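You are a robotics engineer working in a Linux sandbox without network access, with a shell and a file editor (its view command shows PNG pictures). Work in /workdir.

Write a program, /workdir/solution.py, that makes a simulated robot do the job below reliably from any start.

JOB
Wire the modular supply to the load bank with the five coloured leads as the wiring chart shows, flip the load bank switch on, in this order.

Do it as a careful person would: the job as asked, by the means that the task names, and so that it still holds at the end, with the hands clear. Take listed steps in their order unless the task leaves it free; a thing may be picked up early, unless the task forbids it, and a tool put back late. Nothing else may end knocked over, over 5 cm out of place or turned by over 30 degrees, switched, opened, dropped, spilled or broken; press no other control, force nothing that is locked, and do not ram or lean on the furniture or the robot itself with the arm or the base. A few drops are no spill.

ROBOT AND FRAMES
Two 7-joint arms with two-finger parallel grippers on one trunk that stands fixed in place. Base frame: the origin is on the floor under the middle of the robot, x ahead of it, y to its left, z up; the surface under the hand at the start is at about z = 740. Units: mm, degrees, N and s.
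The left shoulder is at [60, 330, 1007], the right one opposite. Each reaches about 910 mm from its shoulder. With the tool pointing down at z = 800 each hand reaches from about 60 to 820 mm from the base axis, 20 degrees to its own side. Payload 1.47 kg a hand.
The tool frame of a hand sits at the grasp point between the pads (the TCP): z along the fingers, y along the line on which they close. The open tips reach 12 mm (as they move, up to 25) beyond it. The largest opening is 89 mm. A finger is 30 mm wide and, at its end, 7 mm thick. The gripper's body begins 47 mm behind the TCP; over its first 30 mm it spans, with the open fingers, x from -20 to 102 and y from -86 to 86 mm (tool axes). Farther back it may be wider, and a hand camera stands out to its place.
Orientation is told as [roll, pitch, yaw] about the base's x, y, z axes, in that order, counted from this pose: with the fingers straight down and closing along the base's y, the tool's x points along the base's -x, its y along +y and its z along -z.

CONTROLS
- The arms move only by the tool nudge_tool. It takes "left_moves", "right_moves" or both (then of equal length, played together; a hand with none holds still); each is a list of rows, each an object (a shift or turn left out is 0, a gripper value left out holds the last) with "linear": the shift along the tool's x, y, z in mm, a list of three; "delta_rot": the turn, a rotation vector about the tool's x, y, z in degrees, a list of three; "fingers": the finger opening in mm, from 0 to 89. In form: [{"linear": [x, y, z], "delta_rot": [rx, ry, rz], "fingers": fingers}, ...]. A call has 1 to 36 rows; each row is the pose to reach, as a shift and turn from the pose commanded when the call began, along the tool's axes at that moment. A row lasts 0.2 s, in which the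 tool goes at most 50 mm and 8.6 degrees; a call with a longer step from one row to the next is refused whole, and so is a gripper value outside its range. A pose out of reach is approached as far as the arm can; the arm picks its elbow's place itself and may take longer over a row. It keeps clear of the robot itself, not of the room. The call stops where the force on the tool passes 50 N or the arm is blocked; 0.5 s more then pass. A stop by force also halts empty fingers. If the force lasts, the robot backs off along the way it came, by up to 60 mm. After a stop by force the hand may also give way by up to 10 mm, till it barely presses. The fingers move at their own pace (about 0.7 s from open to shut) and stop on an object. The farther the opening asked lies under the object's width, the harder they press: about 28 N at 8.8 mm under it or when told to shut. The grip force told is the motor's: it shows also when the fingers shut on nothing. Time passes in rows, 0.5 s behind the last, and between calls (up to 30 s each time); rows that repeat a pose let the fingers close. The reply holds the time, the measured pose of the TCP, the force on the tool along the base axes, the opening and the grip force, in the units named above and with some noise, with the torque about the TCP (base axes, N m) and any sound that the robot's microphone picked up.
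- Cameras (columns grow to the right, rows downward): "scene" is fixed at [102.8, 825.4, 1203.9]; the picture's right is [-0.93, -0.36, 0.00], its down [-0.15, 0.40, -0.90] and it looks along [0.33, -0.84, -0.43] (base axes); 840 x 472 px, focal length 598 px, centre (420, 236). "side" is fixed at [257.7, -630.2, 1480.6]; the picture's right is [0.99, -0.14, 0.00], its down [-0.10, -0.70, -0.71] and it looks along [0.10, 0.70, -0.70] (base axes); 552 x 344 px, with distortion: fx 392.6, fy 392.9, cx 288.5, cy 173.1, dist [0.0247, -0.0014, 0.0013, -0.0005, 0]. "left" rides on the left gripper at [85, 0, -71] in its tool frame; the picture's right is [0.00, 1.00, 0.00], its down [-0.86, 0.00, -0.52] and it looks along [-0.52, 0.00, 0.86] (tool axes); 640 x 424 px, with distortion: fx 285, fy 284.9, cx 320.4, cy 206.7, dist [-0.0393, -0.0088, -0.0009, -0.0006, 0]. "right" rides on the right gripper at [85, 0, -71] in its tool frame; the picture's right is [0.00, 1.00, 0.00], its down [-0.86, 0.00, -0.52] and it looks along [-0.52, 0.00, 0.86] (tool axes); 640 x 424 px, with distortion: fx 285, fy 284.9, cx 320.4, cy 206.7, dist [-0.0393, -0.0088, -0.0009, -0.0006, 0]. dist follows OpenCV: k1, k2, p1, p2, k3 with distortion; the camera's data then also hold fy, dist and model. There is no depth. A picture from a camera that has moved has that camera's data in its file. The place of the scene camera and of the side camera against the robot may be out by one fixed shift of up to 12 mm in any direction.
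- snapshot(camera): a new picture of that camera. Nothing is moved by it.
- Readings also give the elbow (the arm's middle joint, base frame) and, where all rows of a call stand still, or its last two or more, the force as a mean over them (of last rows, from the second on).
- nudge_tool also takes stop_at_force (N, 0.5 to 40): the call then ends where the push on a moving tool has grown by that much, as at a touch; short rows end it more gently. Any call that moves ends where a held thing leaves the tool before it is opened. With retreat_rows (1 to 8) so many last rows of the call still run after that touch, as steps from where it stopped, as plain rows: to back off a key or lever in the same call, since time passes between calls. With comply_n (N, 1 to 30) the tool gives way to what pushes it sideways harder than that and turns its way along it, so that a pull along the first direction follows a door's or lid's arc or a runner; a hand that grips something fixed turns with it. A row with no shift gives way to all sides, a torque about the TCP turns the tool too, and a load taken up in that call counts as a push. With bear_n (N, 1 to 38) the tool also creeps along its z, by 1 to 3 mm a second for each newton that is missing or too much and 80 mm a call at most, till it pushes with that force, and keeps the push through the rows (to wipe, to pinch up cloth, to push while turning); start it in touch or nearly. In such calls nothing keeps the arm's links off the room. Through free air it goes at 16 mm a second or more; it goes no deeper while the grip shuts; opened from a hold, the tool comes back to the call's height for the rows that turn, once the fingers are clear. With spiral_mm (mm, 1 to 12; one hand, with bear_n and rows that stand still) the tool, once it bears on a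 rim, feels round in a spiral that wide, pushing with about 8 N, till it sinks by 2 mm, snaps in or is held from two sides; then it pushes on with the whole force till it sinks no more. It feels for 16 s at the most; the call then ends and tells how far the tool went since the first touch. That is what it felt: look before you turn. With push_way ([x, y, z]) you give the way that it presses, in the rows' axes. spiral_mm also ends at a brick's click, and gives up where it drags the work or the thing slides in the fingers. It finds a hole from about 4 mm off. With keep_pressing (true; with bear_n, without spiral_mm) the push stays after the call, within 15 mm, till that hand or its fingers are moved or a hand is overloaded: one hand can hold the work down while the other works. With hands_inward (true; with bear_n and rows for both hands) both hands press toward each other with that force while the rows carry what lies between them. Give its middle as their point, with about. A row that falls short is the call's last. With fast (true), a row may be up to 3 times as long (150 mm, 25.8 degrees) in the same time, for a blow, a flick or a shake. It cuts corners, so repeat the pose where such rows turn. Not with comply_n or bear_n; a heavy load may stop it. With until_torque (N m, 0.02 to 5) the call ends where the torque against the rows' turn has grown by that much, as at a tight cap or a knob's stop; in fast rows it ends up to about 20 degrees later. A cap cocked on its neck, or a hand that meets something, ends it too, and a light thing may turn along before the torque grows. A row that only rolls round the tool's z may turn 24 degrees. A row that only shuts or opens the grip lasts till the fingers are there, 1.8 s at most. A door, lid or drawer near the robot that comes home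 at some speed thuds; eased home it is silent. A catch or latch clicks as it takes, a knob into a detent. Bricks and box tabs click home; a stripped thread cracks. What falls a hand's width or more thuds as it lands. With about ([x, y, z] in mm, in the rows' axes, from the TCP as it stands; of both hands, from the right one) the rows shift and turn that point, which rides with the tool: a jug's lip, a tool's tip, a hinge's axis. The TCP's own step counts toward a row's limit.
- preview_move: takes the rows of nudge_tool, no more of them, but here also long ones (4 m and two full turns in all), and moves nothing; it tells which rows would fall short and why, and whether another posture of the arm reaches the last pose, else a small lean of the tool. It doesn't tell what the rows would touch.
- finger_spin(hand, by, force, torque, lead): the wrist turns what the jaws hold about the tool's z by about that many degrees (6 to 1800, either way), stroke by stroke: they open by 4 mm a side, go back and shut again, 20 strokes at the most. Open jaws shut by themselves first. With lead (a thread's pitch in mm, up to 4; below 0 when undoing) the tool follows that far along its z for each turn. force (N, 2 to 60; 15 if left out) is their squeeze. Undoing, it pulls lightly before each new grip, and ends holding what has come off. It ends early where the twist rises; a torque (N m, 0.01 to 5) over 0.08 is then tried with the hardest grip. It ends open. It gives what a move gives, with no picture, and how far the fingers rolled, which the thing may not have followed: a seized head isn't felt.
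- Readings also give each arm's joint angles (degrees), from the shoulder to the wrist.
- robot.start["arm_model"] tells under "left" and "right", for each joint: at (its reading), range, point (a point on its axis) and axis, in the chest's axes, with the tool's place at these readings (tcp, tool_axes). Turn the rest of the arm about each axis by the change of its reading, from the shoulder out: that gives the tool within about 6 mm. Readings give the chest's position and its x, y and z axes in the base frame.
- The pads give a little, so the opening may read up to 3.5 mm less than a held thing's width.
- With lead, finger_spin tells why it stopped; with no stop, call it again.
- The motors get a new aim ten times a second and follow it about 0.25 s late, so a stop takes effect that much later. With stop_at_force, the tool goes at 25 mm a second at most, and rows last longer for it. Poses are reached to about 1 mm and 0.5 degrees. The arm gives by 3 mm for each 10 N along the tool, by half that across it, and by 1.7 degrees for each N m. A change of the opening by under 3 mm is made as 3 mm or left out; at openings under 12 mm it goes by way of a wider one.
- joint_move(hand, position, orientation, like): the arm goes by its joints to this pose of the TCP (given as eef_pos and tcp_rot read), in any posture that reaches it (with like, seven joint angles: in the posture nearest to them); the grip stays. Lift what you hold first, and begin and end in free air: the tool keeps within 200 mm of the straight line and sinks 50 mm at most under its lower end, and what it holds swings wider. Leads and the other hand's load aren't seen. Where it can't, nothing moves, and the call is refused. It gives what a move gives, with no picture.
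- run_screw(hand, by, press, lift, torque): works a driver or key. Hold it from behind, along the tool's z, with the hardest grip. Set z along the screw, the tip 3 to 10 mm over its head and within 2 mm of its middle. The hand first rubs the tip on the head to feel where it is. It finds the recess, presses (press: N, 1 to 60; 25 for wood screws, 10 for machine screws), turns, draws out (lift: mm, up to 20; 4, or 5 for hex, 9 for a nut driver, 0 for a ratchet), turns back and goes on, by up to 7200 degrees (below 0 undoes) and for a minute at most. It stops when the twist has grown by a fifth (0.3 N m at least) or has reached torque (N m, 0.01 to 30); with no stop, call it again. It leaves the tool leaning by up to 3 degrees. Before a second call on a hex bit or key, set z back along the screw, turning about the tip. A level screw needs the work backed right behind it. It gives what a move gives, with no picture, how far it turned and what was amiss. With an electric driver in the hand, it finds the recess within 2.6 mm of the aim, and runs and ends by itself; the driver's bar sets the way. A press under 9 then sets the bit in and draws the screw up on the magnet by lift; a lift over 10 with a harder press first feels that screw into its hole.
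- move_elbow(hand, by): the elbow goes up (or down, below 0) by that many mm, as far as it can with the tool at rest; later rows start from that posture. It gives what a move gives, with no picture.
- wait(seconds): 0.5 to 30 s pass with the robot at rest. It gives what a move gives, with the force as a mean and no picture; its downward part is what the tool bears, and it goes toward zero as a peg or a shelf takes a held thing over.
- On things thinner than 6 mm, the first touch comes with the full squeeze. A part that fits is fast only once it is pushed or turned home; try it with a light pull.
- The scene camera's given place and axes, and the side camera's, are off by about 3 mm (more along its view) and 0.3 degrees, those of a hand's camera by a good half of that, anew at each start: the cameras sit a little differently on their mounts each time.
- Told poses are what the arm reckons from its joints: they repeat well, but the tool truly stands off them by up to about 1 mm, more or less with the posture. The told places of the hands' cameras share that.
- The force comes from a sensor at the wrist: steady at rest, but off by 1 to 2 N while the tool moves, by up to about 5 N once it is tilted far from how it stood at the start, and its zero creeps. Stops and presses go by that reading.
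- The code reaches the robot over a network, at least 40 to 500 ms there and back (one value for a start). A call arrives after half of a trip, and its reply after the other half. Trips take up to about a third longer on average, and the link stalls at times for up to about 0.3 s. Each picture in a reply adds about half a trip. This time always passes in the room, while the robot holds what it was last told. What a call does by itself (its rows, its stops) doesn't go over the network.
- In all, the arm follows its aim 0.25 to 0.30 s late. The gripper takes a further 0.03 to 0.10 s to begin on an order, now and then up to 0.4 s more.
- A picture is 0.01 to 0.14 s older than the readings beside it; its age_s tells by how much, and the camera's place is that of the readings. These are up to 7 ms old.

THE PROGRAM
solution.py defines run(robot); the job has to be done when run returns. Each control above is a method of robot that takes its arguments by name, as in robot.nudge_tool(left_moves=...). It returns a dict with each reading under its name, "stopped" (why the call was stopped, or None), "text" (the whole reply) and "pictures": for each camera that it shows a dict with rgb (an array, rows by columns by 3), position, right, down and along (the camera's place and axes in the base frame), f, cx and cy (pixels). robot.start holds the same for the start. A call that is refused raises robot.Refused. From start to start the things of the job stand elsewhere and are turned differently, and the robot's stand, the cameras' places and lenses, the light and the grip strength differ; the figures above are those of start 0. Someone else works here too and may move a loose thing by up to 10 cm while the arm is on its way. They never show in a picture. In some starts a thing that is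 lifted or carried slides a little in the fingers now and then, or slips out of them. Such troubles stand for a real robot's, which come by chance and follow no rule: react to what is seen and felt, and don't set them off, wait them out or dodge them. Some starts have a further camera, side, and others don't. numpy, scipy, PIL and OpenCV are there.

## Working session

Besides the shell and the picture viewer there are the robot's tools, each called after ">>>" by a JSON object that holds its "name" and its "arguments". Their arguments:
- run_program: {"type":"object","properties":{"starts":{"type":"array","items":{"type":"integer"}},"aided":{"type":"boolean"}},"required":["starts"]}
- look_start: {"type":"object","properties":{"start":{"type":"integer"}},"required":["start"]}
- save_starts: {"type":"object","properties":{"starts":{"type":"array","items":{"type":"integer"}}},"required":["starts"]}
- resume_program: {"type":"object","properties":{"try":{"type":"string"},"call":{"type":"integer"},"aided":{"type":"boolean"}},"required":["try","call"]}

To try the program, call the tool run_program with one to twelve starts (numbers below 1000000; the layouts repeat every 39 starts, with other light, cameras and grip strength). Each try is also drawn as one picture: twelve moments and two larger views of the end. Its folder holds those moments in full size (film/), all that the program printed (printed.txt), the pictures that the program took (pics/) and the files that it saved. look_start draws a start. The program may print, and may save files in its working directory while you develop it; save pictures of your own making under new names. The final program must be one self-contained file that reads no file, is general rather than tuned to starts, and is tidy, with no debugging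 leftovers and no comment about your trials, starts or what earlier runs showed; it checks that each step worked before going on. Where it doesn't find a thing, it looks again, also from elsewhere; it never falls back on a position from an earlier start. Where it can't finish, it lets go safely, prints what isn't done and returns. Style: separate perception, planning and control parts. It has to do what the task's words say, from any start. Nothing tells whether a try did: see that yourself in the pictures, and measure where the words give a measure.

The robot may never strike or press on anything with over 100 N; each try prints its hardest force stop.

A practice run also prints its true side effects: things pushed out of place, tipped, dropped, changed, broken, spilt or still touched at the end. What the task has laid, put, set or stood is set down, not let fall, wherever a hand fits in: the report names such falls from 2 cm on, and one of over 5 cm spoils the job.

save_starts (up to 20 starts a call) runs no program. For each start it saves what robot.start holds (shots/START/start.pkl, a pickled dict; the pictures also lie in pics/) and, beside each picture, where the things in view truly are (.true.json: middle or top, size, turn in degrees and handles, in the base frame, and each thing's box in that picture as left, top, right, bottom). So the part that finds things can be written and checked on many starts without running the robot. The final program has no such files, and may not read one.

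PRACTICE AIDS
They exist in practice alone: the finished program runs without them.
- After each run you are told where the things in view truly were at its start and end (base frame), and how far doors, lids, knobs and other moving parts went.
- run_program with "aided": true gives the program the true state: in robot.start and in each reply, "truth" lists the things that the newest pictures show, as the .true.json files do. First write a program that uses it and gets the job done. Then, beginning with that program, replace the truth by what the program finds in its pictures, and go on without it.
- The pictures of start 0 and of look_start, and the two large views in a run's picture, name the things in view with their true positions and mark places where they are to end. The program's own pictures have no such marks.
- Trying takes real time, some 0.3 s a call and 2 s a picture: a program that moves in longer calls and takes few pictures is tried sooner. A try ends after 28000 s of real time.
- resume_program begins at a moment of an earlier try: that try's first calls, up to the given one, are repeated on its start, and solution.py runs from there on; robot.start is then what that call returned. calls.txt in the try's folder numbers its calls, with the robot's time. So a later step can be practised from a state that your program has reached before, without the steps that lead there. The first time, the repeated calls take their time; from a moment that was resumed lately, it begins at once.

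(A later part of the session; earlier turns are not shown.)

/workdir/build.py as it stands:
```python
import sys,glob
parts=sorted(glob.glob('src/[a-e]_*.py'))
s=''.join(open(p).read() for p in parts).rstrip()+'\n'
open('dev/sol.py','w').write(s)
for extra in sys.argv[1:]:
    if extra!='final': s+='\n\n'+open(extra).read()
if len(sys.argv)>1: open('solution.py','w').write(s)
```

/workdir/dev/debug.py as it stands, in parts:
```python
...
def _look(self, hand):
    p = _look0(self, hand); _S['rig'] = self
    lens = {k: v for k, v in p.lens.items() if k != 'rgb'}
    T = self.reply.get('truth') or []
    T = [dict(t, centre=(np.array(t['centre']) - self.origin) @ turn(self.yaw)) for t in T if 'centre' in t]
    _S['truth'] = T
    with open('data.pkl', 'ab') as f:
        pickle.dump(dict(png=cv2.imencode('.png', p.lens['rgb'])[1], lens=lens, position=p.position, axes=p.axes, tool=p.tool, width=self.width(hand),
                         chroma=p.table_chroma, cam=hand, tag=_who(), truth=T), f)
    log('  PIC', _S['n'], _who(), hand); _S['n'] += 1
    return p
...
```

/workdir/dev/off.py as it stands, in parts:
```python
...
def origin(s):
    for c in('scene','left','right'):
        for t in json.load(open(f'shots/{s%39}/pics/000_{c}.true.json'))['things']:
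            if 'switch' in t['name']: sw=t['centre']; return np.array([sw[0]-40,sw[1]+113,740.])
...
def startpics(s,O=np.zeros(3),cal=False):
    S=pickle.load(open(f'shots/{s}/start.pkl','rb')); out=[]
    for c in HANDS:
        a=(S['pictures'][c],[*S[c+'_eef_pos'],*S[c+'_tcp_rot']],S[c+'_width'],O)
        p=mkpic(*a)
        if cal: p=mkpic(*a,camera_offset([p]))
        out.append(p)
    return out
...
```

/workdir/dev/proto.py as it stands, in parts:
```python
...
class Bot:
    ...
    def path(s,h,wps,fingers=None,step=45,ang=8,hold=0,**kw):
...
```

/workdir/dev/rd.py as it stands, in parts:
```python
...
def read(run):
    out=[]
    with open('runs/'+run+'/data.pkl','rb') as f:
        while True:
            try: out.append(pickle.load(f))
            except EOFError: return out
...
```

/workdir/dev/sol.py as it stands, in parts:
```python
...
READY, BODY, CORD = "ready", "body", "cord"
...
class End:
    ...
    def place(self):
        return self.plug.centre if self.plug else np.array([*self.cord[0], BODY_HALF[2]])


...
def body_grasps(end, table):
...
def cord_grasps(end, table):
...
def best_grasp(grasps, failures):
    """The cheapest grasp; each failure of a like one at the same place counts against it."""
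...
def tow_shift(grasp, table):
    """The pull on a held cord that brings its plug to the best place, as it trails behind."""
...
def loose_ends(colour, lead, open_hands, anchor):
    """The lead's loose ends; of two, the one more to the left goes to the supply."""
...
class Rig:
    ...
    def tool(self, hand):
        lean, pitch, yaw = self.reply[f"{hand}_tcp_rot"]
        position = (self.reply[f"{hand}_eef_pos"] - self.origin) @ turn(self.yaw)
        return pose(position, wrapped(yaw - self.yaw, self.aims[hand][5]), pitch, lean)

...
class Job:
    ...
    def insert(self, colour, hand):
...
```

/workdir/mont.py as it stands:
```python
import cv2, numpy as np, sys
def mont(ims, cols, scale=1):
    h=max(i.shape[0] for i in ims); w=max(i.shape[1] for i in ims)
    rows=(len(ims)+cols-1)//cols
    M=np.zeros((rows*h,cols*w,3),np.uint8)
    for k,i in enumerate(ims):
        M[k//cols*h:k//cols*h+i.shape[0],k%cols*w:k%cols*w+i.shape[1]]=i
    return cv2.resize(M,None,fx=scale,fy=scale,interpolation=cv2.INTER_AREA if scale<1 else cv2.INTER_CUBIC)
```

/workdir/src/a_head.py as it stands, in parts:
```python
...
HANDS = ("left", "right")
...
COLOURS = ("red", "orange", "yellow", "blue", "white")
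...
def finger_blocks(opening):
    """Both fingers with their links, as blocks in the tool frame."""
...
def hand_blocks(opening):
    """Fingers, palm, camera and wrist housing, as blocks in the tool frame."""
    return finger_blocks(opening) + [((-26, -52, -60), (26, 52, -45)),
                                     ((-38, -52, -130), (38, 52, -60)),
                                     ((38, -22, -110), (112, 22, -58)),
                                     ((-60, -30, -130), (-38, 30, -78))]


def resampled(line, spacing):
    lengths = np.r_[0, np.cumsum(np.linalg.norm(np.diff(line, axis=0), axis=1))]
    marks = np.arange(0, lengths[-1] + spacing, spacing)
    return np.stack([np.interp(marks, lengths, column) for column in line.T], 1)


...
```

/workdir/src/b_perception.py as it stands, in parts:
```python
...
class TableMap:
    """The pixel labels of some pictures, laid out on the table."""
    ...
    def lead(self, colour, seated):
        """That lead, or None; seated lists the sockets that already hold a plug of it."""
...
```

```bash
cd /workdir && cat src/c_planning.py src/d_control.py
```

```text
# ======================================================================================
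# Planning
# ======================================================================================

# A READY grasp can put the plug straight in; the others serve to bring it to a better place.
READY, BODY, CORD = "ready", "body", "cord"
PLUG_OPENING, CORD_OPENING = 26.0, 18.0
CARRY_HEIGHT, TRAVEL_HEIGHT = 84.0, 135.0
HANDS_APART = 320.0


@dataclass
class End:
    """A loose end of a lead, with the hand that is to plug it in."""
    colour: str
    hand: str
    cord: np.ndarray
    plug: Plug = None
    anchor: np.ndarray = None
    picture: Picture = None

    @property
    def place(self):
        return self.plug.centre if self.plug else np.array([*self.cord[0], BODY_HALF[2]])


@dataclass
class Grasp:
    end: End
    kind: str
    hand: str
    tool: np.ndarray
    cost: float
    along: float

    @property
    def opening(self):
        return CORD_OPENING if self.kind == CORD else PLUG_OPENING

    def backed_off(self, distance):
        return moved(self.tool, -distance * tool_axes(self.tool)[:, 2])


@functools.cache
def hand_points(opening):
    spread = lambda low, high: np.linspace(low, high, int((high - low) // 14) + 2)
    return np.concatenate([grid(*map(spread, low, high)) for low, high in hand_blocks(opening)])


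def clearance(tool, opening=PLUG_OPENING):
    """How far the hand stays from the boxes, the switch and the chart in that pose."""
    points = tool[:3] + hand_points(opening) @ tool_axes(tool).T
    return distance_to_blocks(points, (*BOXES.values(), KNOB_TRACK, CHART)).min()


def wrist_yaw(hand, heading):
    """The yaw at which that hand's wrist reaches that heading, or None."""
    yaw = wrapped(heading, around=SIDE[hand] * 120)
    return yaw if -15 <= SIDE[hand] * yaw <= 250 else None


def body_grip(plug, yaw, back=GRIP_BACK, lean=0.0):
    """The tool's pose for holding that plug; a leaning hand keeps its lower tip off the table."""
    tool = pose(plug.at(-back), yaw, lean=lean)
    rise = GRIP_RISE + (1.3 if abs(lean) > 14 else 0)
    return moved(tool, -rise * tool_axes(tool)[:, 2])


def under_fingers(table, tool, inner, outer):
    """The labels of the table between these distances from the middle, under either finger."""
    across = np.arange(inner, outer, 1.5)
    patch = grid(np.arange(-17, 18, 2), np.r_[-across, across], [TIP_REACH])
    return table.read(table.labels, tool[:3] + patch @ tool_axes(tool).T)


def is_thing(labels):
    return (labels <= WHITE) | (labels == DARK)


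def body_grasps(end, table):
    plug, own = end.plug, COLOURS.index(end.colour)
    if plug is None or plug.centre[2] < 2:
        return
    for reverse, lean, back in itertools.product((0, 180), (0, -10, 10, -18, 18), (GRIP_BACK, 18, -4, -16)):
        yaw = wrist_yaw(end.hand, plug.heading + reverse)
        if yaw is None or clearance(tool := body_grip(plug, yaw, back, lean)) < 3:
            continue
        ready = not reverse and not lean and back == GRIP_BACK
        cost = (0 if ready else 1.2 + 0.01 * abs(lean) + 0.01 * abs(back - GRIP_BACK))
        cost += 2.0 * is_thing(under_fingers(table, tool, 12, 21)).mean()
        if plug.centre[2] < 10:
            body = np.array([plug.at(along) for along in np.arange(-11, 12) if abs(along + back) < 17])
            on_top = table.read(table.labels, body[:, None] + np.outer([-5, 0, 5], direction(plug.heading + 90)))
            cost += min(2.5, 20 * ((on_top <= WHITE) & (on_top != own)).mean())
        yield Grasp(end, READY if ready else BODY, end.hand, tool, cost, back)


def cord_grasps(end, table):
    cord, own = end.cord, COLOURS.index(end.colour)
    for index in range(6, min(len(cord) - 4, 70), 2):
        along, piece = index * CORD_STEP, cord[index - 4:index + 5]
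        if end.anchor is not None and np.linalg.norm(cord[index] - end.anchor[:2]) < 130:
            break
        hand = end.hand if SIDE[end.hand] * cord[index, 1] > -60 else HANDS[end.hand == "left"]
        heading = heading_of(piece[0] - piece[-1])
        yaws = [yaw for yaw in (wrist_yaw(hand, heading), wrist_yaw(hand, heading + 180)) if yaw is not None]
        for yaw in yaws:
            tool = pose((*cord[index], TIP_REACH), yaw)
            if clearance(tool, CORD_OPENING) < 4 or not table.read(table.top, tool[:3] - [15, 0, 0]):
                continue
            between = under_fingers(table, tool, 0.7, 7)
            cost = 1.6 + 0.004 * along + 0.002 * abs(abs(yaw) - 90)
            cost += 12 * is_thing(under_fingers(table, tool, 7, 19)).mean()
            cost += 12 * (is_thing(between) & (between != own)).mean()
            cost += 2 * (table.read(table.labels, piece) != own).mean()
            yield Grasp(end, CORD, hand, tool, cost, along)


def best_grasp(grasps, failures):
    """The cheapest grasp; each failure of a like one at the same place counts against it."""
    def cost(grasp):
        return grasp.cost + sum(1.5 if failed.kind == grasp.kind else 0.3 for failed in failures
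                                if failed.end.colour == grasp.end.colour
                                and np.linalg.norm(failed.tool[:3] - grasp.tool[:3]) < 14)
    return min(grasps, key=cost, default=None)


def awkwardness(end, plug, table):
    """How hard it would be to take that end's plug if it lay like this."""
    yaw = wrist_yaw(end.hand, plug.heading)
    tool = body_grip(plug, plug.heading)
    around = plug.centre + grid(np.arange(-36, 33, 4), np.arange(-28, 29, 4), [0]) @ turn(plug.heading).T
    labels = table.read(table.labels, around)
    margin = plug.centre + grid([-45, 45], [-45, 45], [0])
    return (2.0 * (yaw is None) + np.clip((14 - clearance(tool)) / 10, 0, None) ** 0.5 * 2
            + 12 * ((labels <= WHITE) & (labels != COLOURS.index(end.colour))).mean()
            + 8 * (~table.read(table.top, margin)).mean()
            + max(0, plug.centre[0] + 30) / 50 + max(0, -SIDE[end.hand] * plug.centre[1]) / 60
            + max(0, abs(plug.centre[1]) - 400) / 60)


def resting_place(end, plug, table):
    """A clear place near by to lay a held plug, with a heading that suits its hand."""
    natural = wrapped(SIDE[end.hand] * 70 - plug.heading)
    headings = {plug.heading, plug.heading + np.clip(natural, -60, 60)}
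    far_end = end.cord[-1] if end.anchor is None else end.anchor[:2]
    span = max(CORD_LENGTH - 20, np.linalg.norm(plug.centre[:2] - far_end))

    def cost(other):
        stretch = max(0, np.linalg.norm(other.centre[:2] - far_end) - span)
        return (awkwardness(end, other, table) + np.linalg.norm(other.centre - plug.centre) / 120
                + stretch / (60 if end.anchor is None else 3) + abs(other.heading - plug.heading) / 150)

    shifts = grid(np.arange(-120, 121, 15), np.arange(-90, 91, 30), [0])
    return min((Plug(np.array([*plug.centre[:2], BODY_HALF[2]]) + shift, heading)
                for shift in shifts for heading in headings), key=cost)


def tow_shift(grasp, table):
    """The pull on a held cord that brings its plug to the best place, as it trails behind."""
    end = grasp.end
    trailing = end.cord[:int(grasp.along / CORD_STEP) + 1][::-1]
    tip = trailing[-1] + 21 * (trailing[-1] - trailing[-4]) / np.linalg.norm(trailing[-1] - trailing[-4])
    line = resampled(np.vstack([trailing, end.plug.centre[:2] if end.plug else tip]), 1.0)
    chain = line[np.linspace(0, len(line) - 1, round(len(line) / 75) + 1 + (len(line) < 38)).astype(int)]
    links = np.linalg.norm(np.diff(chain, axis=0), axis=1)
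    away = heading_of(chain[0] - chain[1])
    shifts = np.array([length * direction(away + angle)[:2] for length in (50, 80, 110, 140, 170, 200)
                       for angle in range(-90, 91, 15)])
    chains = np.repeat(chain[None], len(shifts), 0)
    for share in np.linspace(0, 1, 30):
        chains[:, 0] = chain[0] + share * shifts
        for k, link in enumerate(links):
            lag = chains[:, k + 1] - chains[:, k]
            chains[:, k + 1] = chains[:, k] + link * lag / np.linalg.norm(lag, axis=1, keepdims=True)

    def cost(k):
        target = moved(grasp.tool, (*shifts[k], 0))
        if min(clearance(moved(grasp.tool, (*share * shifts[k], 0)), CORD_OPENING) for share in (0.15, 0.5, 1)) < 4:
            return np.inf
        if not table.read(table.top, target[:3] - [50, 0, 0]) or SIDE[grasp.hand] * target[1] < -170:
            return np.inf
        if end.anchor is not None and np.linalg.norm((target[:3] - end.anchor)[:2]) > CORD_LENGTH - grasp.along:
            return np.inf
        plug = Plug(np.array([*chains[k, -1], BODY_HALF[2]]), heading_of(chains[k, -1] - chains[k, -2]))
        return awkwardness(end, plug, table) + np.linalg.norm(shifts[k]) / 120

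    costs = [cost(k) for k in range(len(shifts))]
    return shifts[np.argmin(costs)] if np.isfinite(min(costs)) else None


def loose_ends(colour, lead, open_hands, anchor):
    """The lead's loose ends; of two, the one more to the left goes to the supply."""
    if len(open_hands) == 1:
        return [End(colour, open_hands[0], lead.cord, lead.plugs[0], anchor)]
    ends = [End(colour, None, lead.cord, lead.plugs[0]), End(colour, None, lead.cord[::-1], lead.plugs[1])]
    ends.sort(key=lambda end: -end.place[1])
    for end, hand in zip(ends, HANDS):
        end.hand = hand
    return ends


def finished_loop(sockets):
    """About where a cord will lie once it joins these two sockets."""
    middle, half = np.mean(sockets, 0), abs(sockets[0][1] - sockets[1][1]) / 2
    depth = np.sqrt(2 * (CORD_LENGTH / np.pi) ** 2 - half ** 2)
    angles = np.linspace(0, np.pi, 80)
    return np.stack([-33 - depth * np.sin(angles), middle[1] + half * np.cos(angles)], 1)


def next_colour(ends, loops, lies_on, setbacks):
    """The lead to do next: upper ones first, and none whose loop would bury a loose plug."""
    def harm(first, later):
        buried = sum(np.exp(-(np.linalg.norm(loops[first] - end.place[:2], axis=1).min() / 28) ** 2)
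                     for end in ends[later])
        nearer = ends[later][0].cord[:, 0].mean() > ends[first][0].cord[:, 0].mean()
        return (2.0 * ((later, first) in lies_on) + 2.0 * buried + 0.7 * nearer
                + 1.5 * (len(ends[later]) < len(ends[first])) + 0.6 * max(0, setbacks[first] - 3))

    harms = {pair: harm(*pair) for pair in itertools.permutations(ends, 2)}
    return min(itertools.permutations(ends),
               key=lambda order: sum(harms[pair] for pair in itertools.combinations(order, 2)))[0]


def view_from_above(hand, place, heading):
    """A pose that puts the hand's camera nearly straight over that place."""
    yaws = [wrist_yaw(hand, heading), wrist_yaw(hand, heading + 180)]
    yaw = next(yaw for yaw in yaws if yaw is not None)
    views = [pose((*(place + ahead * direction(yaw))[:2], TRAVEL_HEIGHT), yaw) for ahead in (55, 25, 0)]
    return next((view for view in views if clearance(view) > 8), moved(views[-1], (-60, 0, 0)))


def carry_path(tool, socket):
    """From a grasp on the table to just above and before the socket, low over the other leads."""
    lifted = moved(tool, -12 * direction(tool[5]))
    lifted[0], lifted[2] = min(lifted[0], -50), CARRY_HEIGHT
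    hover = pose((socket[0] - GRIP_BACK - NOSE_TIP - 16, socket[1], CARRY_HEIGHT))
    return [moved(tool, (0, 0, 14)), lifted, hover]


# ======================================================================================
# Control
# ======================================================================================

ROW_SHIFT, ROW_TURN, MAX_ROWS = 45.0, 7.5, 36
TOUCH_FORCE, SNAG_FORCE, PUSH_FORCE = 4.0, 10.0, 41.0


class Rig:
    """The two arms and their cameras, in the bench frame."""

    def __init__(self, robot):
        self.robot, self.reply, self.heard = robot, robot.start, ""
        self.origin, self.yaw = np.zeros(3), 0.0
        self.camera_offsets = {hand: np.zeros(3) for hand in HANDS}
        self.table_chroma = dict.fromkeys(HANDS)
        self.aims = {hand: np.zeros(6) for hand in HANDS}
        self._aim_where_it_is(HANDS)

    def set_frame(self, origin, yaw):
        """Go on in the frame that has this origin and yaw in the present one."""
        for hand, aim in self.aims.items():
            self.aims[hand] = pose((aim[:3] - origin) @ turn(yaw), aim[5] - yaw, aim[4], aim[3])
        self.origin, self.yaw = self.origin + turn(self.yaw) @ origin, self.yaw + yaw

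    def tool(self, hand):
        lean, pitch, yaw = self.reply[f"{hand}_tcp_rot"]
        position = (self.reply[f"{hand}_eef_pos"] - self.origin) @ turn(self.yaw)
        return pose(position, wrapped(yaw - self.yaw, self.aims[hand][5]), pitch, lean)

    def force(self, hand):
        return np.array(self.reply[f"{hand}_contact_force"]) @ turn(self.yaw)

    def width(self, hand):
        return self.reply[f"{hand}_width"]

    def look(self, hand):
        self.reply = self.robot.snapshot(camera=hand)
        shot, tool = self.reply["pictures"][hand], self.tool(hand)
        position = (shot["position"] - self.origin) @ turn(self.yaw) + tool_axes(tool) @ self.camera_offsets[hand]
        axes = np.array([shot["right"], shot["down"], shot["along"]]) @ turn(self.yaw)
        return Picture(shot, position, axes, tool, self.width(hand), self.table_chroma[hand])

    def move(self, paths, fingers=None, guard=None, hold=0):
        """Lead the hands through their lists of poses together; False if they were stopped.

        fingers maps hands to openings, and guard is the rise in force that ends the move.
        """
        hands, fingers = list(paths), fingers or {}
        rows = self._rows(paths)
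        rows += [rows[-1]] * hold
        self.heard = ""
        while rows:
            turned = [abs(row[:, 3:] - [self.aims[hand][3:] for hand in hands]).max() for row in rows]
            count = min([MAX_ROWS, len(rows)] + [k for k, angle in enumerate(turned) if angle > 140])
            part, rows = rows[:count], rows[count:]
            arguments = {f"{hand}_moves": [self._step(hand, row[k], fingers.get(hand)) for row in part]
                         for k, hand in enumerate(hands)}
            self.reply = self.robot.nudge_tool(**arguments, **({"stop_at_force": guard} if guard else {}))
            self.heard += " ".join(line for line in self.reply["text"].splitlines() if line.startswith("heard"))
            if not self.reply["stopped"]:
                self.aims.update(zip(hands, part[-1]))
                continue
            self._aim_where_it_is(hands)
            if "left the tool" not in self.reply["stopped"]:
                return False
            # One hand has lost what it held; the move goes on, and the caller sees the empty grip.
            here = np.array([self.aims[hand] for hand in hands])
            rest = part[np.argmin([abs(row - here).sum() for row in part]):] + rows
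            rows = self._rows({hand: [row[k] for row in rest] for k, hand in enumerate(hands)})
        return True

    def go(self, hand, *path, fingers=None, **options):
        return self.move({hand: path}, {hand: fingers}, **options)

    def shift(self, hand, shift, **options):
        return self.go(hand, moved(self.aims[hand], shift), **options)

    def travel(self, paths, fingers=None):
        """A move through free air; True if the hands arrived."""
        self.move(paths, fingers, hold=1)
        astray = [hand for hand in paths if np.linalg.norm((self.tool(hand) - self.aims[hand])[:3]) > 2.5]
        self._aim_where_it_is(astray)
        return all(np.linalg.norm((self.tool(hand) - path[-1])[:3]) < 6 for hand, path in paths.items())

    def grip(self, hand, opening):
        self.go(hand, self.aims[hand], fingers=opening, hold=2)
        return self.width(hand)

    def trim(self, hand, target):
        """Take out what the arm is off that pose by its own reading."""
        error = (target - self.tool(hand))[:3]
        if 0.5 < np.linalg.norm(error) < 4:
            self.shift(hand, error, hold=1)

    def _aim_where_it_is(self, hands):
        self.aims.update({hand: self.tool(hand) for hand in hands})

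    def _rows(self, paths):
        rows, last = [], np.array([self.aims[hand] for hand in paths])
        for waypoint in np.stack(list(paths.values()), 1):
            change = waypoint - last
            count = max(1, np.linalg.norm(change[:, :3], axis=1).max() / ROW_SHIFT,
                        np.linalg.norm(change[:, 3:], axis=1).max() / ROW_TURN)
            rows += list(np.linspace(last, waypoint, int(np.ceil(count)) + 1)[1:])
            last = waypoint
        return rows

    def _step(self, hand, target, opening):
        axes = tool_axes(self.aims[hand])
        row = {"linear": ((target - self.aims[hand])[:3] @ axes).tolist(),
               "delta_rot": Rotation.from_matrix(axes.T @ tool_axes(target)).as_rotvec(degrees=True).tolist()}
        return row if opening is None else {**row, "fingers": float(opening)}


def rise(rig, hand):
    """Draw the hand back along its fingers, then up to where it may travel."""
    tool = rig.aims[hand]
    if tool[2] < TRAVEL_HEIGHT - 5:
        backed = moved(tool, -30 * tool_axes(tool)[:, 2])
        rig.travel({hand: [backed, pose((*backed[:2], max(TRAVEL_HEIGHT, backed[2])), tool[5])]})


def close_on(rig, grasp):
    """From just above, go down and grip; returns the width held, or None if the way is blocked."""
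    hand, target = grasp.hand, grasp.tool
    if grasp.kind == CORD:
        rig.go(hand, grasp.backed_off(-2.5), guard=TOUCH_FORCE)
        if rig.tool(hand)[2] > target[2] + 3:
            return None
        rig.shift(hand, (0, 0, 0.3))
    elif rig.go(hand, target, guard=TOUCH_FORCE, hold=1):
        rig.trim(hand, target)
    elif rig.tool(hand)[2] > target[2] + 2:
        return None
    return rig.grip(hand, 0)


def set_down(rig, hand, target, opening):
    """Carry what is held low to that pose, lower it till it rests, and let go."""
    here, up = rig.aims[hand], (0, 0, 22)
    if rig.go(hand, moved(here, up), moved(target, up), guard=SNAG_FORCE):
        rig.go(hand, target, guard=TOUCH_FORCE)
    else:
        rig.shift(hand, (0, 0, target[2] - rig.aims[hand][2]), guard=TOUCH_FORCE)
    rig.grip(hand, opening)
    rise(rig, hand)


def push_home(rig, hand, limit):
    """Push along x in steps, giving way across it, till the plug snaps or the force is at the limit."""
    for _ in range(12):
        force = rig.force(hand)
        step = min(4.0, (limit + force[0]) / 1.8)
        if step < 0.8:
            break
        rig.shift(hand, (step, 0.15 * force[1], 0.25 * force[2] + 0.25 * step), hold=1)
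        if "snap" in rig.heard:
            return True
    return False


def ease_off(rig, hand):
    """Take the push off, so that the hand doesn't spring forward when it lets go."""
    here = rig.tool(hand)
    rig.go(hand, pose(here[:3] + [1, 0, 0]), hold=1)
```

```bash
cd /workdir && cat src/e_job.py
```

```text
# ======================================================================================
# The job
# ======================================================================================

MAX_ROUNDS = 60


class Unfinished(Exception):
    """The job can't go on."""


class Job:
    def __init__(self, robot):
        self.rig = Rig(robot)
        self.sockets, self.wiring = {}, {}
        self.seated = {colour: set() for colour in COLOURS}
        self.setbacks = dict.fromkeys(COLOURS, 0)
        self.failures = []
        self.switched = False

    def socket(self, colour, hand):
        return self.sockets[hand][self.wiring[colour][hand]]

    def open_hands(self, colour):
        return [hand for hand in HANDS if hand not in self.seated[colour]]

    def wired(self):
        return not any(self.open_hands(colour) for colour in COLOURS)

    def look_with_both(self, x, y, z, pitch):
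        """A picture from either hand, with the hands open and mirroring each other."""
        self.rig.travel({hand: [pose((x, SIDE[hand] * y, z), pitch=pitch)] for hand in HANDS},
                        dict.fromkeys(HANDS, OPEN))
        return {hand: self.rig.look(hand) for hand in HANDS}

    @staticmethod
    def parked(hand):
        return pose((-110, SIDE[hand] * 330, 240))

    # ---- finding the bench

    def find_bench(self):
        rig, taken = self.rig, []
        for x, y, z, pitch in ((400, 220, 1030, 20), (400, 190, 1100, -5), (350, 260, 1120, -15), (450, 170, 1140, 5)):
            taken.append(self.look_with_both(x, y, z, pitch))
            if len(taken) == 1:
                rig.table_chroma = {hand: taken[0][hand].table_chroma for hand in HANDS}
            elif (frame := find_boxes(list(taken[-1].values()))) is not None:
                break
        else:
            raise Unfinished("the supply and the load bank weren't found")
        rig.camera_offsets = {hand: camera_offset([pictures[hand] for pictures in taken]) for hand in HANDS}
        rig.set_frame(np.array([*frame[:2], TABLE_HEIGHT]), frame[2])

    def find_sockets(self):
        """Measure both rows of sockets, and lay the frame along them; returns pictures of the faces."""
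        rig = self.rig
        for nearer in (0, 10, -15):
            level = self.look_with_both(-115 + nearer, 125, 105, -25)
            steep = self.look_with_both(-55 + nearer, 125, 120, -8)
            shifts = {hand: socket_shift([level[hand], steep[hand]], hand) for hand in HANDS}
            if any(shift is None for shift in shifts.values()):
                continue
            middles = {hand: SOCKETS[hand].mean(0) + shifts[hand] for hand in HANDS}
            origin = (shifts["left"] + shifts["right"]) / 2
            origin[2] *= abs(origin[2]) > 3
            yaw = heading_of(middles["left"] - middles["right"]) - 90
            yaw *= abs(yaw) > 0.6
            rig.set_frame(origin, yaw)
            self.sockets = {hand: SOCKETS[hand] - SOCKETS[hand].mean(0) + (middles[hand] - origin) @ turn(yaw)
                            for hand in HANDS}
            return {hand: [read_label(level[hand], socket + shifts[hand], hand) for socket in SOCKETS[hand]]
                    for hand in HANDS}
        raise Unfinished("the sockets weren't found")

    def read_wiring(self, labels):
        for hand, x, z in (("left", -130, 360), ("right", -110, 340), ("left", -80, 330)):
            paths = {other: [self.parked(other)] for other in HANDS}
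            paths[hand] = [pose((x, SIDE[hand] * 20, z), SIDE[hand] * 5, pitch=-35)]
            self.rig.travel(paths)
            self.wiring = read_chart(self.rig.look(hand), labels)
            if self.wiring:
                return
        raise Unfinished("the wiring chart couldn't be read")

    # ---- wiring

    def survey(self, attempt):
        """The table from above; later attempts look from somewhat other places."""
        aside = (0, 40, -30)[attempt % 3]
        near_edge = 370 - self.rig.origin[0]
        rows = [self.look_with_both(x, 200 + aside, 275, 12) for x in (-45, near_edge)]
        return TableMap([picture for row in rows for picture in row.values()])

    def work_on_a_lead(self, table):
        """Choose a lead, and either plug it in or bring an end of it to a better place."""
        leads, ends = {}, {}
        for colour in filter(self.open_hands, COLOURS):
            anchors = [self.socket(colour, hand) for hand in self.seated[colour]]
            if lead := table.lead(colour, anchors):
                leads[colour] = lead
                ends[colour] = loose_ends(colour, lead, self.open_hands(colour), anchors[0] if anchors else None)
        if not ends:
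            return False
        loops = {colour: finished_loop([self.socket(colour, hand) for hand in HANDS]) for colour in ends}
        colour = next_colour(ends, loops, table.lies_on(leads), self.setbacks)
        self.setbacks[colour] += 1

        grasps = self.choose_grasps(ends[colour], table)
        ready = [grasp for grasp in grasps if grasp.kind == READY]
        if ready and (len(ready) == len(grasps) or self.setbacks[colour] % 5 == 0):
            self.connect(ready, table)
        elif grasps:
            self.rearrange(min((grasp for grasp in grasps if grasp.kind != READY), key=lambda grasp: grasp.cost), table)
        return bool(grasps)

    def choose_grasps(self, ends, table):
        """Look closely at the ends, and find the best grasp for each that has one."""
        rig = self.rig
        if len(ends) == 2 and ends[0].place[1] - ends[1].place[1] < HANDS_APART:
            ends = [max(ends, key=lambda end: SIDE[end.hand] * end.place[1])]
        paths = {hand: [self.parked(hand)] for hand in HANDS}
        for end in ends:
            heading = end.plug.heading if end.plug else heading_of(end.cord[0] - end.cord[:8][-1])
            paths[end.hand] = [view_from_above(end.hand, end.place, heading)]
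        rig.travel(paths, dict.fromkeys(HANDS, PLUG_OPENING))
        grasps = []
        for end in ends:
            end.picture = rig.look(end.hand)
            plug, close = plug_in_view(end.picture, end.colour, end.place)
            if end.plug and not plug and close.read(close.labels, end.place) == TABLE:
                return []
            end.plug = plug if plug and table.read(table.top, plug.centre) else None
            grasps.append(best_grasp([*body_grasps(end, close), *cord_grasps(end, table)], self.failures))
        return [grasp for grasp in grasps if grasp]

    def take(self, grasp):
        """Go over the grasp, correct it by a last look, and grip; returns the width held or None."""
        rig, hand, end = self.rig, grasp.hand, grasp.end
        above = grasp.backed_off(55)
        path = [above]
        if np.linalg.norm((above - rig.aims[hand])[:2]) > 70 or abs(above[5] - rig.aims[hand][5]) > 20 or above[3]:
            path.insert(0, grasp.backed_off(110))
        width = None
        if rig.travel({hand: path}, {hand: grasp.opening}) and self.correct(grasp, rig.look(hand)):
            rig.go(hand, grasp.backed_off(40))
            width = close_on(rig, grasp)
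        low, high = (2.0, 6.5) if grasp.kind == CORD else (12.5, 21.0)
        if width is not None and low < width < high:
            return width
        self.failures.append(grasp)
        rig.grip(hand, grasp.opening)
        rise(rig, hand)
        return None

    @staticmethod
    def correct(grasp, picture):
        """Fit the grasp to a last picture; False if the lead no longer lies as planned."""
        end, tool = grasp.end, grasp.tool
        if grasp.kind == CORD:
            seen = cord_in_view(picture, end.colour, tool[:3])
            if seen is None:
                return False
            place, heading = seen
            across = direction(heading + 90)[:2]
            yaw = tool[5] + np.clip(wrapped(2 * (heading - tool[5])) / 2, -15, 15)
            grasp.tool = pose((*tool[:2] + across * ((place - tool[:2]) @ across), tool[2]), yaw)
            return clearance(grasp.tool, grasp.opening) > 1
        plug = PlugMatcher([end.picture, picture], end.colour, end.plug.centre).refine(end.plug, [1, 1, 2, 3, 0])
        if PlugMatcher([picture], end.colour, plug.centre).score(np.array([*plug.centre, plug.heading, 0])) < 0.3:
            return False
        if plug.centre[2] < -1:
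            return False
        if plug.centre[2] < BODY_HALF[2] + 2.5:
            plug.centre[2] = BODY_HALF[2]
        grasp.tool = body_grip(plug, tool[5] + plug.heading - end.plug.heading, grasp.along, tool[3])
        end.plug = plug
        return clearance(grasp.tool) > 1

    def rearrange(self, grasp, table):
        rig, hand = self.rig, grasp.hand
        other = HANDS[hand == "left"]
        rig.travel({other: [self.parked(other)]})
        shift = tow_shift(grasp, table) if grasp.kind == CORD else None
        if grasp.kind == CORD and shift is None:
            self.failures.append(grasp)
        elif self.take(grasp) is None:
            return
        elif grasp.kind == CORD:
            set_down(rig, hand, moved(grasp.tool, (*shift, 1.5)), grasp.opening)
        else:
            self.lay_down(grasp, table)

    def lay_down(self, grasp, table):
        """Lay the held plug flat on a clear place."""
        rig, hand, end = self.rig, grasp.hand, grasp.end
        turned = rig.aims[hand][5] - grasp.tool[5]
        centre = end.plug.centre + (rig.aims[hand] - grasp.tool)[:3]
        plug = resting_place(end, Plug(centre, end.plug.heading + turned), table)
        yaw = grasp.tool[5] + plug.heading - end.plug.heading
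        set_down(rig, hand, body_grip(plug, yaw, grasp.along, grasp.tool[3]), PLUG_OPENING)

    def connect(self, grasps, table):
        """Take the plugs, carry them together before their sockets, and put them in."""
        rig, held = self.rig, []
        for grasp in grasps:
            width = self.take(grasp)
            if width is not None and 15.6 < width < 18.0:
                held.append(grasp)
                continue
            for other in held:
                rig.grip(other.hand, PLUG_OPENING)
                rise(rig, other.hand)
            if width is not None:
                self.lay_down(grasp, table)
            return
        colour = held[0].end.colour
        arrived = rig.move({grasp.hand: carry_path(rig.aims[grasp.hand], self.socket(colour, grasp.hand))
                            for grasp in held}, guard=SNAG_FORCE, hold=1)
        for grasp in held:
            if rig.width(grasp.hand) < 12:
                rise(rig, grasp.hand)
            elif arrived and self.insert(colour, grasp.hand):
                self.seated[colour].add(grasp.hand)
            elif rig.width(grasp.hand) < 12:
                rise(rig, grasp.hand)
            else:
                self.lay_down(grasp, table)
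        self.check_seats()

    def insert(self, colour, hand):
        rig, socket = self.rig, self.socket(colour, hand)
        picture = rig.look(hand)
        plug = plug_in_hand(picture, colour, GRIP_BACK)
        if plug is None:
            return False
        nose = plug.at(NOSE_TIP) - picture.tool[:3]
        nose[1] = 0
        hover = rig.aims[hand]
        for higher in (0, 3, -3):
            entry = pose(socket - nose + [0, 0, higher])
            before = moved(entry, (-9, 0, 0))
            if rig.width(hand) < 12 or not rig.go(hand, before, guard=SNAG_FORCE, hold=1):
                break
            rig.trim(hand, before)
            rig.shift(hand, (22, 0, 0), guard=TOUCH_FORCE)
            snapped = "snap" in rig.heard or push_home(rig, hand, PUSH_FORCE)
            ease_off(rig, hand)
            if snapped:
                rig.grip(hand, 22)
                rise(rig, hand)
                return True
            rig.shift(hand, (-14, 0, 0))
        rig.go(hand, hover)
        return False

    def check_seats(self):
        pictures = self.look_with_both(-25, 125, TRAVEL_HEIGHT, 0)
        for colour in COLOURS:
            for hand in list(self.seated[colour]):
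                gap = seat_gap(pictures[hand], colour, self.socket(colour, hand))
                if gap is None:
                    self.seated[colour].discard(hand)

    def wire(self):
        idle = 0
        for _ in range(MAX_ROUNDS):
            idle = 0 if self.work_on_a_lead(self.survey(idle)) else idle + 1
            if self.wired():
                return
            if idle > 6:
                break
        raise Unfinished("not all leads could be plugged in")

    # ---- switching on

    def switch_on(self):
        rig, hand = self.rig, "right"
        for _ in range(4):
            knob = knob_place(self.look_with_both(10, 125, 190, 0)[hand])
            if knob is not None and knob[1] < KNOB_ON[1] + 5:
                self.switched = True
                return
            if knob is None:
                continue
            beside = pose(knob + [0, 22, 22])
            rig.travel({"left": [self.parked("left")], hand: [moved(beside, (0, 0, 45))]}, {hand: 0})
            rig.grip(hand, 0)
            rig.go(hand, beside, guard=TOUCH_FORCE)
            for _ in range(14):
                rig.shift(hand, (0, -4, 0), hold=1)
                push = rig.force(hand)[1]
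                if push > PUSH_FORCE - 5 or (rig.tool(hand)[1] < KNOB_ON[1] + 15.5 and push > 3):
                    break
            rig.go(hand, moved(rig.tool(hand), (0, 6, 0)))
            rig.shift(hand, (0, 0, 50))
        raise Unfinished("the load bank's switch wasn't seen to be on")

    def clear_hands(self):
        for hand in HANDS:
            rise(self.rig, hand)
        self.rig.travel({hand: [self.parked(hand)] for hand in HANDS}, dict.fromkeys(HANDS, OPEN))


def run(robot):
    job = Job(robot)
    try:
        job.find_bench()
        job.read_wiring(job.find_sockets())
        job.wire()
        job.switch_on()
    except Unfinished as trouble:
        print("Not done:", trouble)
    job.clear_hands()
```

```bash
cd /workdir && python3 - <<'E'
p='src/a_head.py'; s=open(p).read()
old=s[s.index("    return finger_blocks(opening) + [((-26, -52, -60)"):s.index("def resampled")]
new='''    return finger_blocks(opening) + [((-28, -48, -60), (28, 48, -45)),
                                     ((-31, -48, -86), (31, 48, -60)),
                                     ((-37, -48, -140), (37, 48, -86)),
                                     ((73, -15, -97), (112, 15, -61)),
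                                     ((37, -15, -100), (73, 15, -87)),
                                     ((-59, -30, -118), (-31, 30, -78))]


'''
open(p,'w').write(s.replace(old,new))
E
python3 build.py dev/debug.py; cat t1.py; cat dev/off.py; cat dev/rd.py
```

```text
import sys; sys.path.insert(0,'dev')
from off import *
import cam
ims=[]
for n,yaw in((5,0),):
    p=cam.load('runs/006_start0',n,'right'); T=np.array([330,130,950.]); R=tool_axes(pose(T,yaw))
    # plane y=130 (base), 0.4 mm/px
    im=cam.rect(p,T+[-140,0,150],[.4,0,0],[0,0,-.4],700,470)[:,:,::-1].copy()
    for k in range(-140,141,20): cv2.line(im,(int((k+140)/.4),0),(int((k+140)/.4),470),(0,200,0),1); cv2.putText(im,str(k),(int((k+140)/.4),465),0,.4,(0,0,255))
    for k in range(-20,151,20): cv2.line(im,(0,int((150-k)/.4)),(700,int((150-k)/.4)),(0,200,0),1); cv2.putText(im,str(k),(0,int((150-k)/.4)),0,.4,(0,0,255))
    print(p['position']); ims.append(im)
cv2.imwrite('v/a.png',mont(ims,2,1.15))
import sys; sys.path.insert(0,'dev'); sys.path.insert(0,'.')
import pickle, json, time
from sol import *
from mont import mont
np.set_printoptions(precision=1,suppress=True,linewidth=200)
PAL=np.array([(0,0,255),(0,128,255),(0,230,230),(255,60,0),(255,255,255),(90,130,130),(0,0,0),(160,160,160),(120,0,120)],np.uint8)
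def truth0(s): return json.load(open(f'shots/{s%39}/pics/000_scene.true.json'))['things']
def origin(s):
    for c in('scene','left','right'):
        for t in json.load(open(f'shots/{s%39}/pics/000_{c}.true.json'))['things']:
            if 'switch' in t['name']: sw=t['centre']; return np.array([sw[0]-40,sw[1]+113,740.])
def mkpic(p,tool,w,O=np.zeros(3),off=np.zeros(3),tc=None):
    tool=moved(np.array(tool,float),-O)
    return Picture(p,np.array(p['position'])-O+tool_axes(tool)@off,np.array([p['right'],p['down'],p['along']]),tool,w,tc)
def startpics(s,O=np.zeros(3),cal=False):
    S=pickle.load(open(f'shots/{s}/start.pkl','rb')); out=[]
    for c in HANDS:
        a=(S['pictures'][c],[*S[c+'_eef_pos'],*S[c+'_tcp_rot']],S[c+'_width'],O)
        p=mkpic(*a)
        if cal: p=mkpic(*a,camera_offset([p]))
        out.append(p)
    return out
def drawmap(m,leads={},k=1.5):
    im=cv2.resize(np.where(m.top[...,None],PAL[m.labels],PAL[m.labels]//2),None,fx=k,fy=k,interpolation=cv2.INTER_NEAREST)
    px=lambda q:tuple(np.rint(((np.array(q[:2])-m.low)/m.CELL+.5)*k).astype(int)[::-1].tolist())
    for c,l in leads.items():
        if l is None: continue
        cv2.polylines(im,[np.array([px(q) for q in l.cord])],False,(0,200,0),1)
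        for p in l.plugs:
            if p: cv2.arrowedLine(im,px(p.at(-21)),px(p.at(35)),(255,0,255),1,tipLength=.3)
    return im[::-1,::-1].copy()
import sys; sys.path.insert(0,'dev')
from off import *
def read(run):
    out=[]
    with open('runs/'+run+'/data.pkl','rb') as f:
        while True:
            try: out.append(pickle.load(f))
            except EOFError: return out
def rgb(d): return cv2.imdecode(d['png'],1)
def pic(d): return Picture(dict(d['lens'],rgb=rgb(d)),d['position'],d['axes'],d['tool'],d['width'],d['chroma'])
def show(d,g=.75): return np.ascontiguousarray((255*(rgb(d)[::-1,::-1,::-1]/255.)**g).astype(np.uint8))
if __name__=='__main__':
    run,sel,cols,scale=sys.argv[1],sys.argv[2].split(','),int(sys.argv[3]),float(sys.argv[4]); D=read(run); ims=[]
    if sel==['maps']:
        I=[i for i,d in enumerate(D) if d['tag']=='survey']
        for k in range(0,len(I),4):
            P=[pic(D[i]) for i in I[k:k+4]]
            X=grid(np.arange(60,-400,-1.5),np.arange(480,-480,-1.5),[4]).reshape(307,640,3); im=np.zeros((307,640,3),np.uint8); best=np.full((307,640),1e9)
            for p in P:
                d=np.linalg.norm(X-p.position,axis=-1); ok=(p.labels_at(X)!=HIDDEN)&(d<best); uv=p.project(X).astype(np.float32)
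                w=cv2.remap(p.lens['rgb'],uv[...,0],uv[...,1],cv2.INTER_LINEAR)[:,:,::-1]*(150/np.median(p.grey[:200])); im[ok]=w.clip(0,255)[ok]; best[ok]=d[ok]
            cv2.putText(im,str(I[k]),(5,25),0,.8,(0,255,0),2); ims.append(im)
    for i,d in enumerate(D):
        if str(i) in sel or d['tag'] in sel or d['tag']+':'+d['cam'] in sel or any('-' in s and int(s.split('-')[0])<=i<=int(s.split('-')[1]) for s in sel):
            im=show(d); cv2.putText(im,f"{i} {d['tag']} {d['cam']}",(5,415),0,.8,(0,255,0),2); ims.append(im)
    cv2.imwrite(sys.argv[5] if len(sys.argv)>5 else 'v/a.png',mont(ims,cols,scale))
```

```bash
cd /workdir && cat > t1.py <<'E'
import sys; sys.path.insert(0,'dev')
from off import *
for s in map(int,sys.argv[1:]) if len(sys.argv)>1 else range(39):
    O=origin(s); P=startpics(s,O,True); m=TableMap(P); out=[]
    for c in COLOURS:
        l=m.lead(c,[])
        if l is None: out.append(c+' none'); continue
        for e in loose_ends(c,l,HANDS,None):
            g=best_grasp([*body_grasps(e,m),*cord_grasps(e,m)],[])
            if e.plug and (g is None or g.kind!=READY):
                out.append(f"{c[0]}{e.place[:2].round()} "+('NONE' if g is None else f"{g.kind} {g.cost:.1f} a{g.along:.0f} l{g.tool[3]:.0f}"+(f" tow{tow_shift(g,m)}" if g.kind==CORD else '')))
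    print(s,' | '.join(out),flush=True)
E
time python3 t1.py
```

```text
0 y[ -30. -166.] NONE
1 r[-62. 138.] body 1.4 a7 l-10
2 r[ -49. -216.] body 1.6 a7 l18 | o[-227. -158.] cord 1.7 a24 l0 tow[18.4 46.5] | b[ -28. -129.] cord 5.3 a104 l0 tow[-138.3  -22.1]
3 r[-46. 142.] body 1.6 a18 l-18
4 y[ -47. -159.] body 1.5 a7 l18
5 y[-48. 168.] body 2.4 a18 l-18
6 r[-58. 160.] body 1.5 a7 l-10
7 
8 y[ -13. -125.] cord 2.0 a104 l0 tow[-138.5  -20.3]
9 b[ -56. -189.] body 1.5 a18 l10
10 r[-21. 128.] cord 5.3 a104 l0 tow[-160.8   55.1]
11 y[-27. 213.] body 1.8 a-16 l-18
12 
13 w[-33. 161.] cord 4.8 a224 l0 tow[-150.5  -79.1]
14 r[ -37. -207.] body 1.7 a-16 l18
15 r[-51. 230.] body 1.4 a-4 l0 | o[-261.  169.] body 1.2 a7 l0 | w[ -49. -156.] body 1.8 a-4 l18
16 y[-20. 249.] body 1.4 a7 l-10 | y[ -18. -216.] cord 2.4 a192 l0 tow[-166.1  111.4]
17 r[-53. 168.] body 1.6 a18 l-18 | y[ -22. -125.] NONE
18 r[-49. 117.] body 1.6 a18 l-18
19 r[-63. 155.] body 1.3 a18 l0
20 r[-20. 155.] NONE | y[ -56. -134.] body 1.4 a7 l10
21 
22 r[-54. 214.] body 1.5 a-16 l0
23 
24 r[-37. 157.] cord 2.2 a136 l0 tow[-161.6  -52.9]
25 r[-63. 166.] body 1.4 a7 l-10 | y[  6. 253.] body 1.5 a-4 l0
26 r[-30. 143.] cord 2.1 a120 l0 tow[ -78.4 -116. ]
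27 r[ -44. -206.] cord 2.3 a176 l0 tow[-196.6   36.9]
28 r[-13. 197.] cord 5.2 a176 l0 tow[-176.2  -94.6] | b[ -33. -125.] cord 4.7 a104 l0 tow[-108.2   88.8]
29 r[-43. 195.] cord 2.3 a168 l0 tow[-144.5  -89.5]
30 r[-63. 162.] body 1.4 a7 l-10 | y[ -34. -129.] cord 2.1 a112 l0 tow[-200.     2.1] | b[ -36. -208.] cord 2.0 a104 l0 tow[-109.9   -3.9]
31 r[-46. 151.] body 1.7 a-4 l-18
32 y[-41. 138.] body 1.6 a18 l-18 | b[ -39. -102.] cord 1.9 a64 l0 tow[-37.1  70.9]
33 r[ -45. -154.] body 1.7 a-16 l18 | w[-12. 102.] cord 1.9 a72 l0 tow[-102.    41.1]
34 b[ -35. -174.] cord 2.2 a144 l0 tow[-139.    16.7]
35 
36 r[-51. 110.] body 1.5 a7 l-18
37 y[-50. 113.] body 1.6 a7 l-18
38 r[-41. 160.] cord 2.1 a128 l0 tow[ -76.6 -117.2]
real	0m56.221s
user	0m55.548s
sys	0m0.572s
```

>>> {"name": "run_program", "arguments": {"starts": [0], "aided": true}}

```text
start 0: the program crashed; ended at 2 s after 2 calls; force stops 0; side effects: none; picture: runs/008_start0/film.png
truly, at the start (base frame, mm): red supply lead middle [374.0, -37.0, 743.0]; red lead plug middle [410.0, 192.0, 747.0], turned 3.0 degrees; red lead plug middle [331.0, -266.0, 747.0], turned 177.0 degrees; yellow supply lead middle [470.0, 108.0, 743.0]; yellow lead plug middle [478.0, 341.0, 747.0], turned -2.0 degrees; yellow lead plug middle [459.0, -125.0, 747.0], turned 178.0 degrees; blue supply lead middle [365.0, -1.0, 745.0]; blue lead plug middle [348.0, 232.0, 747.0], turned -3.0 degrees; blue lead plug middle [406.0, -230.0, 747.0], turned -166.0 degrees; white supply lead middle [319.0, 80.0, 743.0]; white lead plug middle [327.0, 313.0, 747.0], turned -2.0 degrees; white lead plug middle [311.0, -154.0, 747.0], turned 178.0 degrees; orange supply lead middle [258.0, 123.0, 743.0];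 orange lead plug middle [288.0, 354.0, 747.0], turned -7.0 degrees; orange lead plug middle [230.0, -109.0, 747.0], turned 173.0 degrees; load bank switch middle [528.0, -73.0, 833.0], slid to 0.0 (shut 0.0, open 24.0)
truly, at the end (base frame, mm): red supply lead middle [374.0, -37.0, 743.0]; red lead plug middle [410.0, 192.0, 747.0], turned 3.0 degrees; red lead plug middle [331.0, -266.0, 747.0], turned 177.0 degrees; yellow supply lead middle [470.0, 108.0, 743.0]; yellow lead plug middle [478.0, 341.0, 747.0], turned -2.0 degrees; yellow lead plug middle [459.0, -125.0, 747.0], turned 178.0 degrees; blue supply lead middle [365.0, -1.0, 745.0]; blue lead plug middle [348.0, 232.0, 747.0], turned -3.0 degrees; blue lead plug middle [406.0, -230.0, 747.0], turned -166.0 degrees; white supply lead middle [319.0, 80.0, 743.0]; white lead plug middle [327.0, 313.0, 747.0], turned -2.0 degrees; white lead plug middle [311.0, -154.0, 747.0], turned 178.0 degrees; orange supply lead middle [258.0, 123.0, 743.0]; orange lead plug middle [288.0, 354.0, 747.0], turned -7.0 degrees; orange lead plug middle [230.0, -109.0, 747.0], turned 173.0 degrees; load bank switch middle [528.0, -73.0, 833.0], slid to 0.0 (shut 0.0, open 24.0)
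truly, parts that move: load bank switch slides from 0 (shut) to 24 (open) mm: 0 at the start, 0 to 0 on the way, 0 at the end
Traceback (most recent call last):
  File "solution.py", line 1393, in run
    try: _run0(robot)
         ~~~~~^^^^^^^
  File "solution.py", line 1328, in run
    job.find_bench()
    ~~~~~~~~~~~~~~^^
  File "solution.py", line 1065, in find_bench
    taken.append(self.look_with_both(x, y, z, pitch))
                 ~~~~~~~~~~~~~~~~~~~^^^^^^^^^^^^^^^^
  File "solution.py", line 1054, in look_with_both
    return {hand: self.rig.look(hand) for hand in HANDS}
                  ~~~~~~~~~~~~~^^^^^^
  File "solution.py", line 1347, in _look
    p = _look0(self, hand); _S['rig'] = self
  File "solution.py", line 891, in look
    shot, tool = self.reply["pictures"][hand], self.tool(hand)
                                               ~~~~~~~~~^^^^^^
  File "solution.py", line 879, in tool
    lean, pitch, yaw = self.reply[f"{hand}_tcp_rot"]
                       ~~~~~~~~~~^^^^^^^^^^^^^^^^^^^
KeyError: 'left_tcp_rot'

During handling of the above exception, another exception occurred:

Traceback (most recent call last):
  File "solution.py", line 1395, in run
    finally: log('END', _S['rig'].reply['clock'], 'real', time.time() - t, 'cpu', time.process_time(), 'origin', _S['rig'].origin, _S['rig'].yaw)
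                        ^^^^^^^^^^^^^^^
AttributeError: 'NoneType' object has no attribute 'reply'
```

```bash
cd /workdir && python3 - <<'E'
p='src/d_control.py'; s=open(p).read()
s=s.replace('''        self.reply = self.robot.snapshot(camera=hand)
        shot, tool = self.reply["pictures"][hand], self.tool(hand)
''','''        shot, tool = self.robot.snapshot(camera=hand)["pictures"][hand], self.tool(hand)
''')
open(p,'w').write(s)
p='dev/debug.py'; s=open(p).read()
s=s.replace("T = self.reply.get('truth') or []","T = _S.get('snap', {}).get('truth') or []")
s=s.replace('''def run(robot):
    t = time.time()
''','''class _Robot:
    def __init__(s, r): s._r = r
    def __getattr__(s, k): return getattr(s._r, k)
    def snapshot(s, **k):
        _S['snap'] = s._r.snapshot(**k); return _S['snap']
def run(robot):
    t = time.time(); robot = _Robot(robot)
''')
open(p,'w').write(s)
E
python3 build.py dev/debug.py
```

```text
(no output)
```

>>> {"name": "run_program", "arguments": {"starts": [0], "aided": true}}

```text
start 0: the program ran to its end; ended at 2087 s after 1490 calls; force stops 0; side effects: none; picture: runs/009_start0/film.png
truly, at the start (base frame, mm): red supply lead middle [374.0, -37.0, 743.0]; red lead plug middle [410.0, 192.0, 747.0], turned 3.0 degrees; red lead plug middle [331.0, -266.0, 747.0], turned 177.0 degrees; yellow supply lead middle [470.0, 108.0, 743.0]; yellow lead plug middle [478.0, 341.0, 747.0], turned -2.0 degrees; yellow lead plug middle [459.0, -125.0, 747.0], turned 178.0 degrees; blue supply lead middle [365.0, -1.0, 745.0]; blue lead plug middle [348.0, 232.0, 747.0], turned -3.0 degrees; blue lead plug middle [406.0, -230.0, 747.0], turned -166.0 degrees; white supply lead middle [319.0, 80.0, 743.0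]; white lead plug middle [327.0, 313.0, 747.0], turned -2.0 degrees; white lead plug middle [311.0, -154.0, 747.0], turned 178.0 degrees; orange supply lead middle [258.0, 123.0, 743.0]; orange lead plug middle [288.0, 354.0, 747.0], turned -7.0 degrees; orange lead plug middle [230.0, -109.0, 747.0], turned 173.0 degrees; load bank switch middle [528.0, -73.0, 833.0], slid to 0.0 (shut 0.0, open 24.0)
truly, at the end (base frame, mm): red supply lead middle [399.0, 71.0, 773.0]; red lead plug middle [475.0, 224.0, 779.0], turned -86.0 degrees; red lead plug middle [475.0, -85.0, 779.0], turned -90.0 degrees; yellow supply lead middle [367.0, 94.0, 759.0]; yellow lead plug middle [476.0, 195.0, 780.0], turned -90.0 degrees; yellow lead plug middle [476.0, -24.0, 779.0], turned -91.0 degrees; blue supply lead middle [385.0, 12.0, 756.0]; blue lead plug middle [476.0, 165.0, 780.0], turned -88.0 degrees; blue lead plug middle [475.0, -144.0, 780.0], turned -92.0 degrees; white supply lead middle [329.0, 48.0, 752.0]; white lead plug middle [476.0, 135.0, 780.0], turned -91.0 degrees; white lead plug middle [408.0, -56.0, 747.0], turned -89.0 degrees; orange supply lead middle [365.0, -11.0, 760.0]; orange lead plug middle [476.0, 105.0, 780.0], turned -89.0 degrees; orange lead plug middle [475.0, -116.0, 779.0], turned -87.0 degrees; load bank switch middle [528.0, -73.0, 833.0], slid to 0.0 (shut 0.0, open 24.0)
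truly, parts that move: load bank switch slides from 0 (shut) to 24 (open) mm: 0 at the start, 0 to 0 on the way, 0 at the end
Not done: not all leads could be plugged in
```

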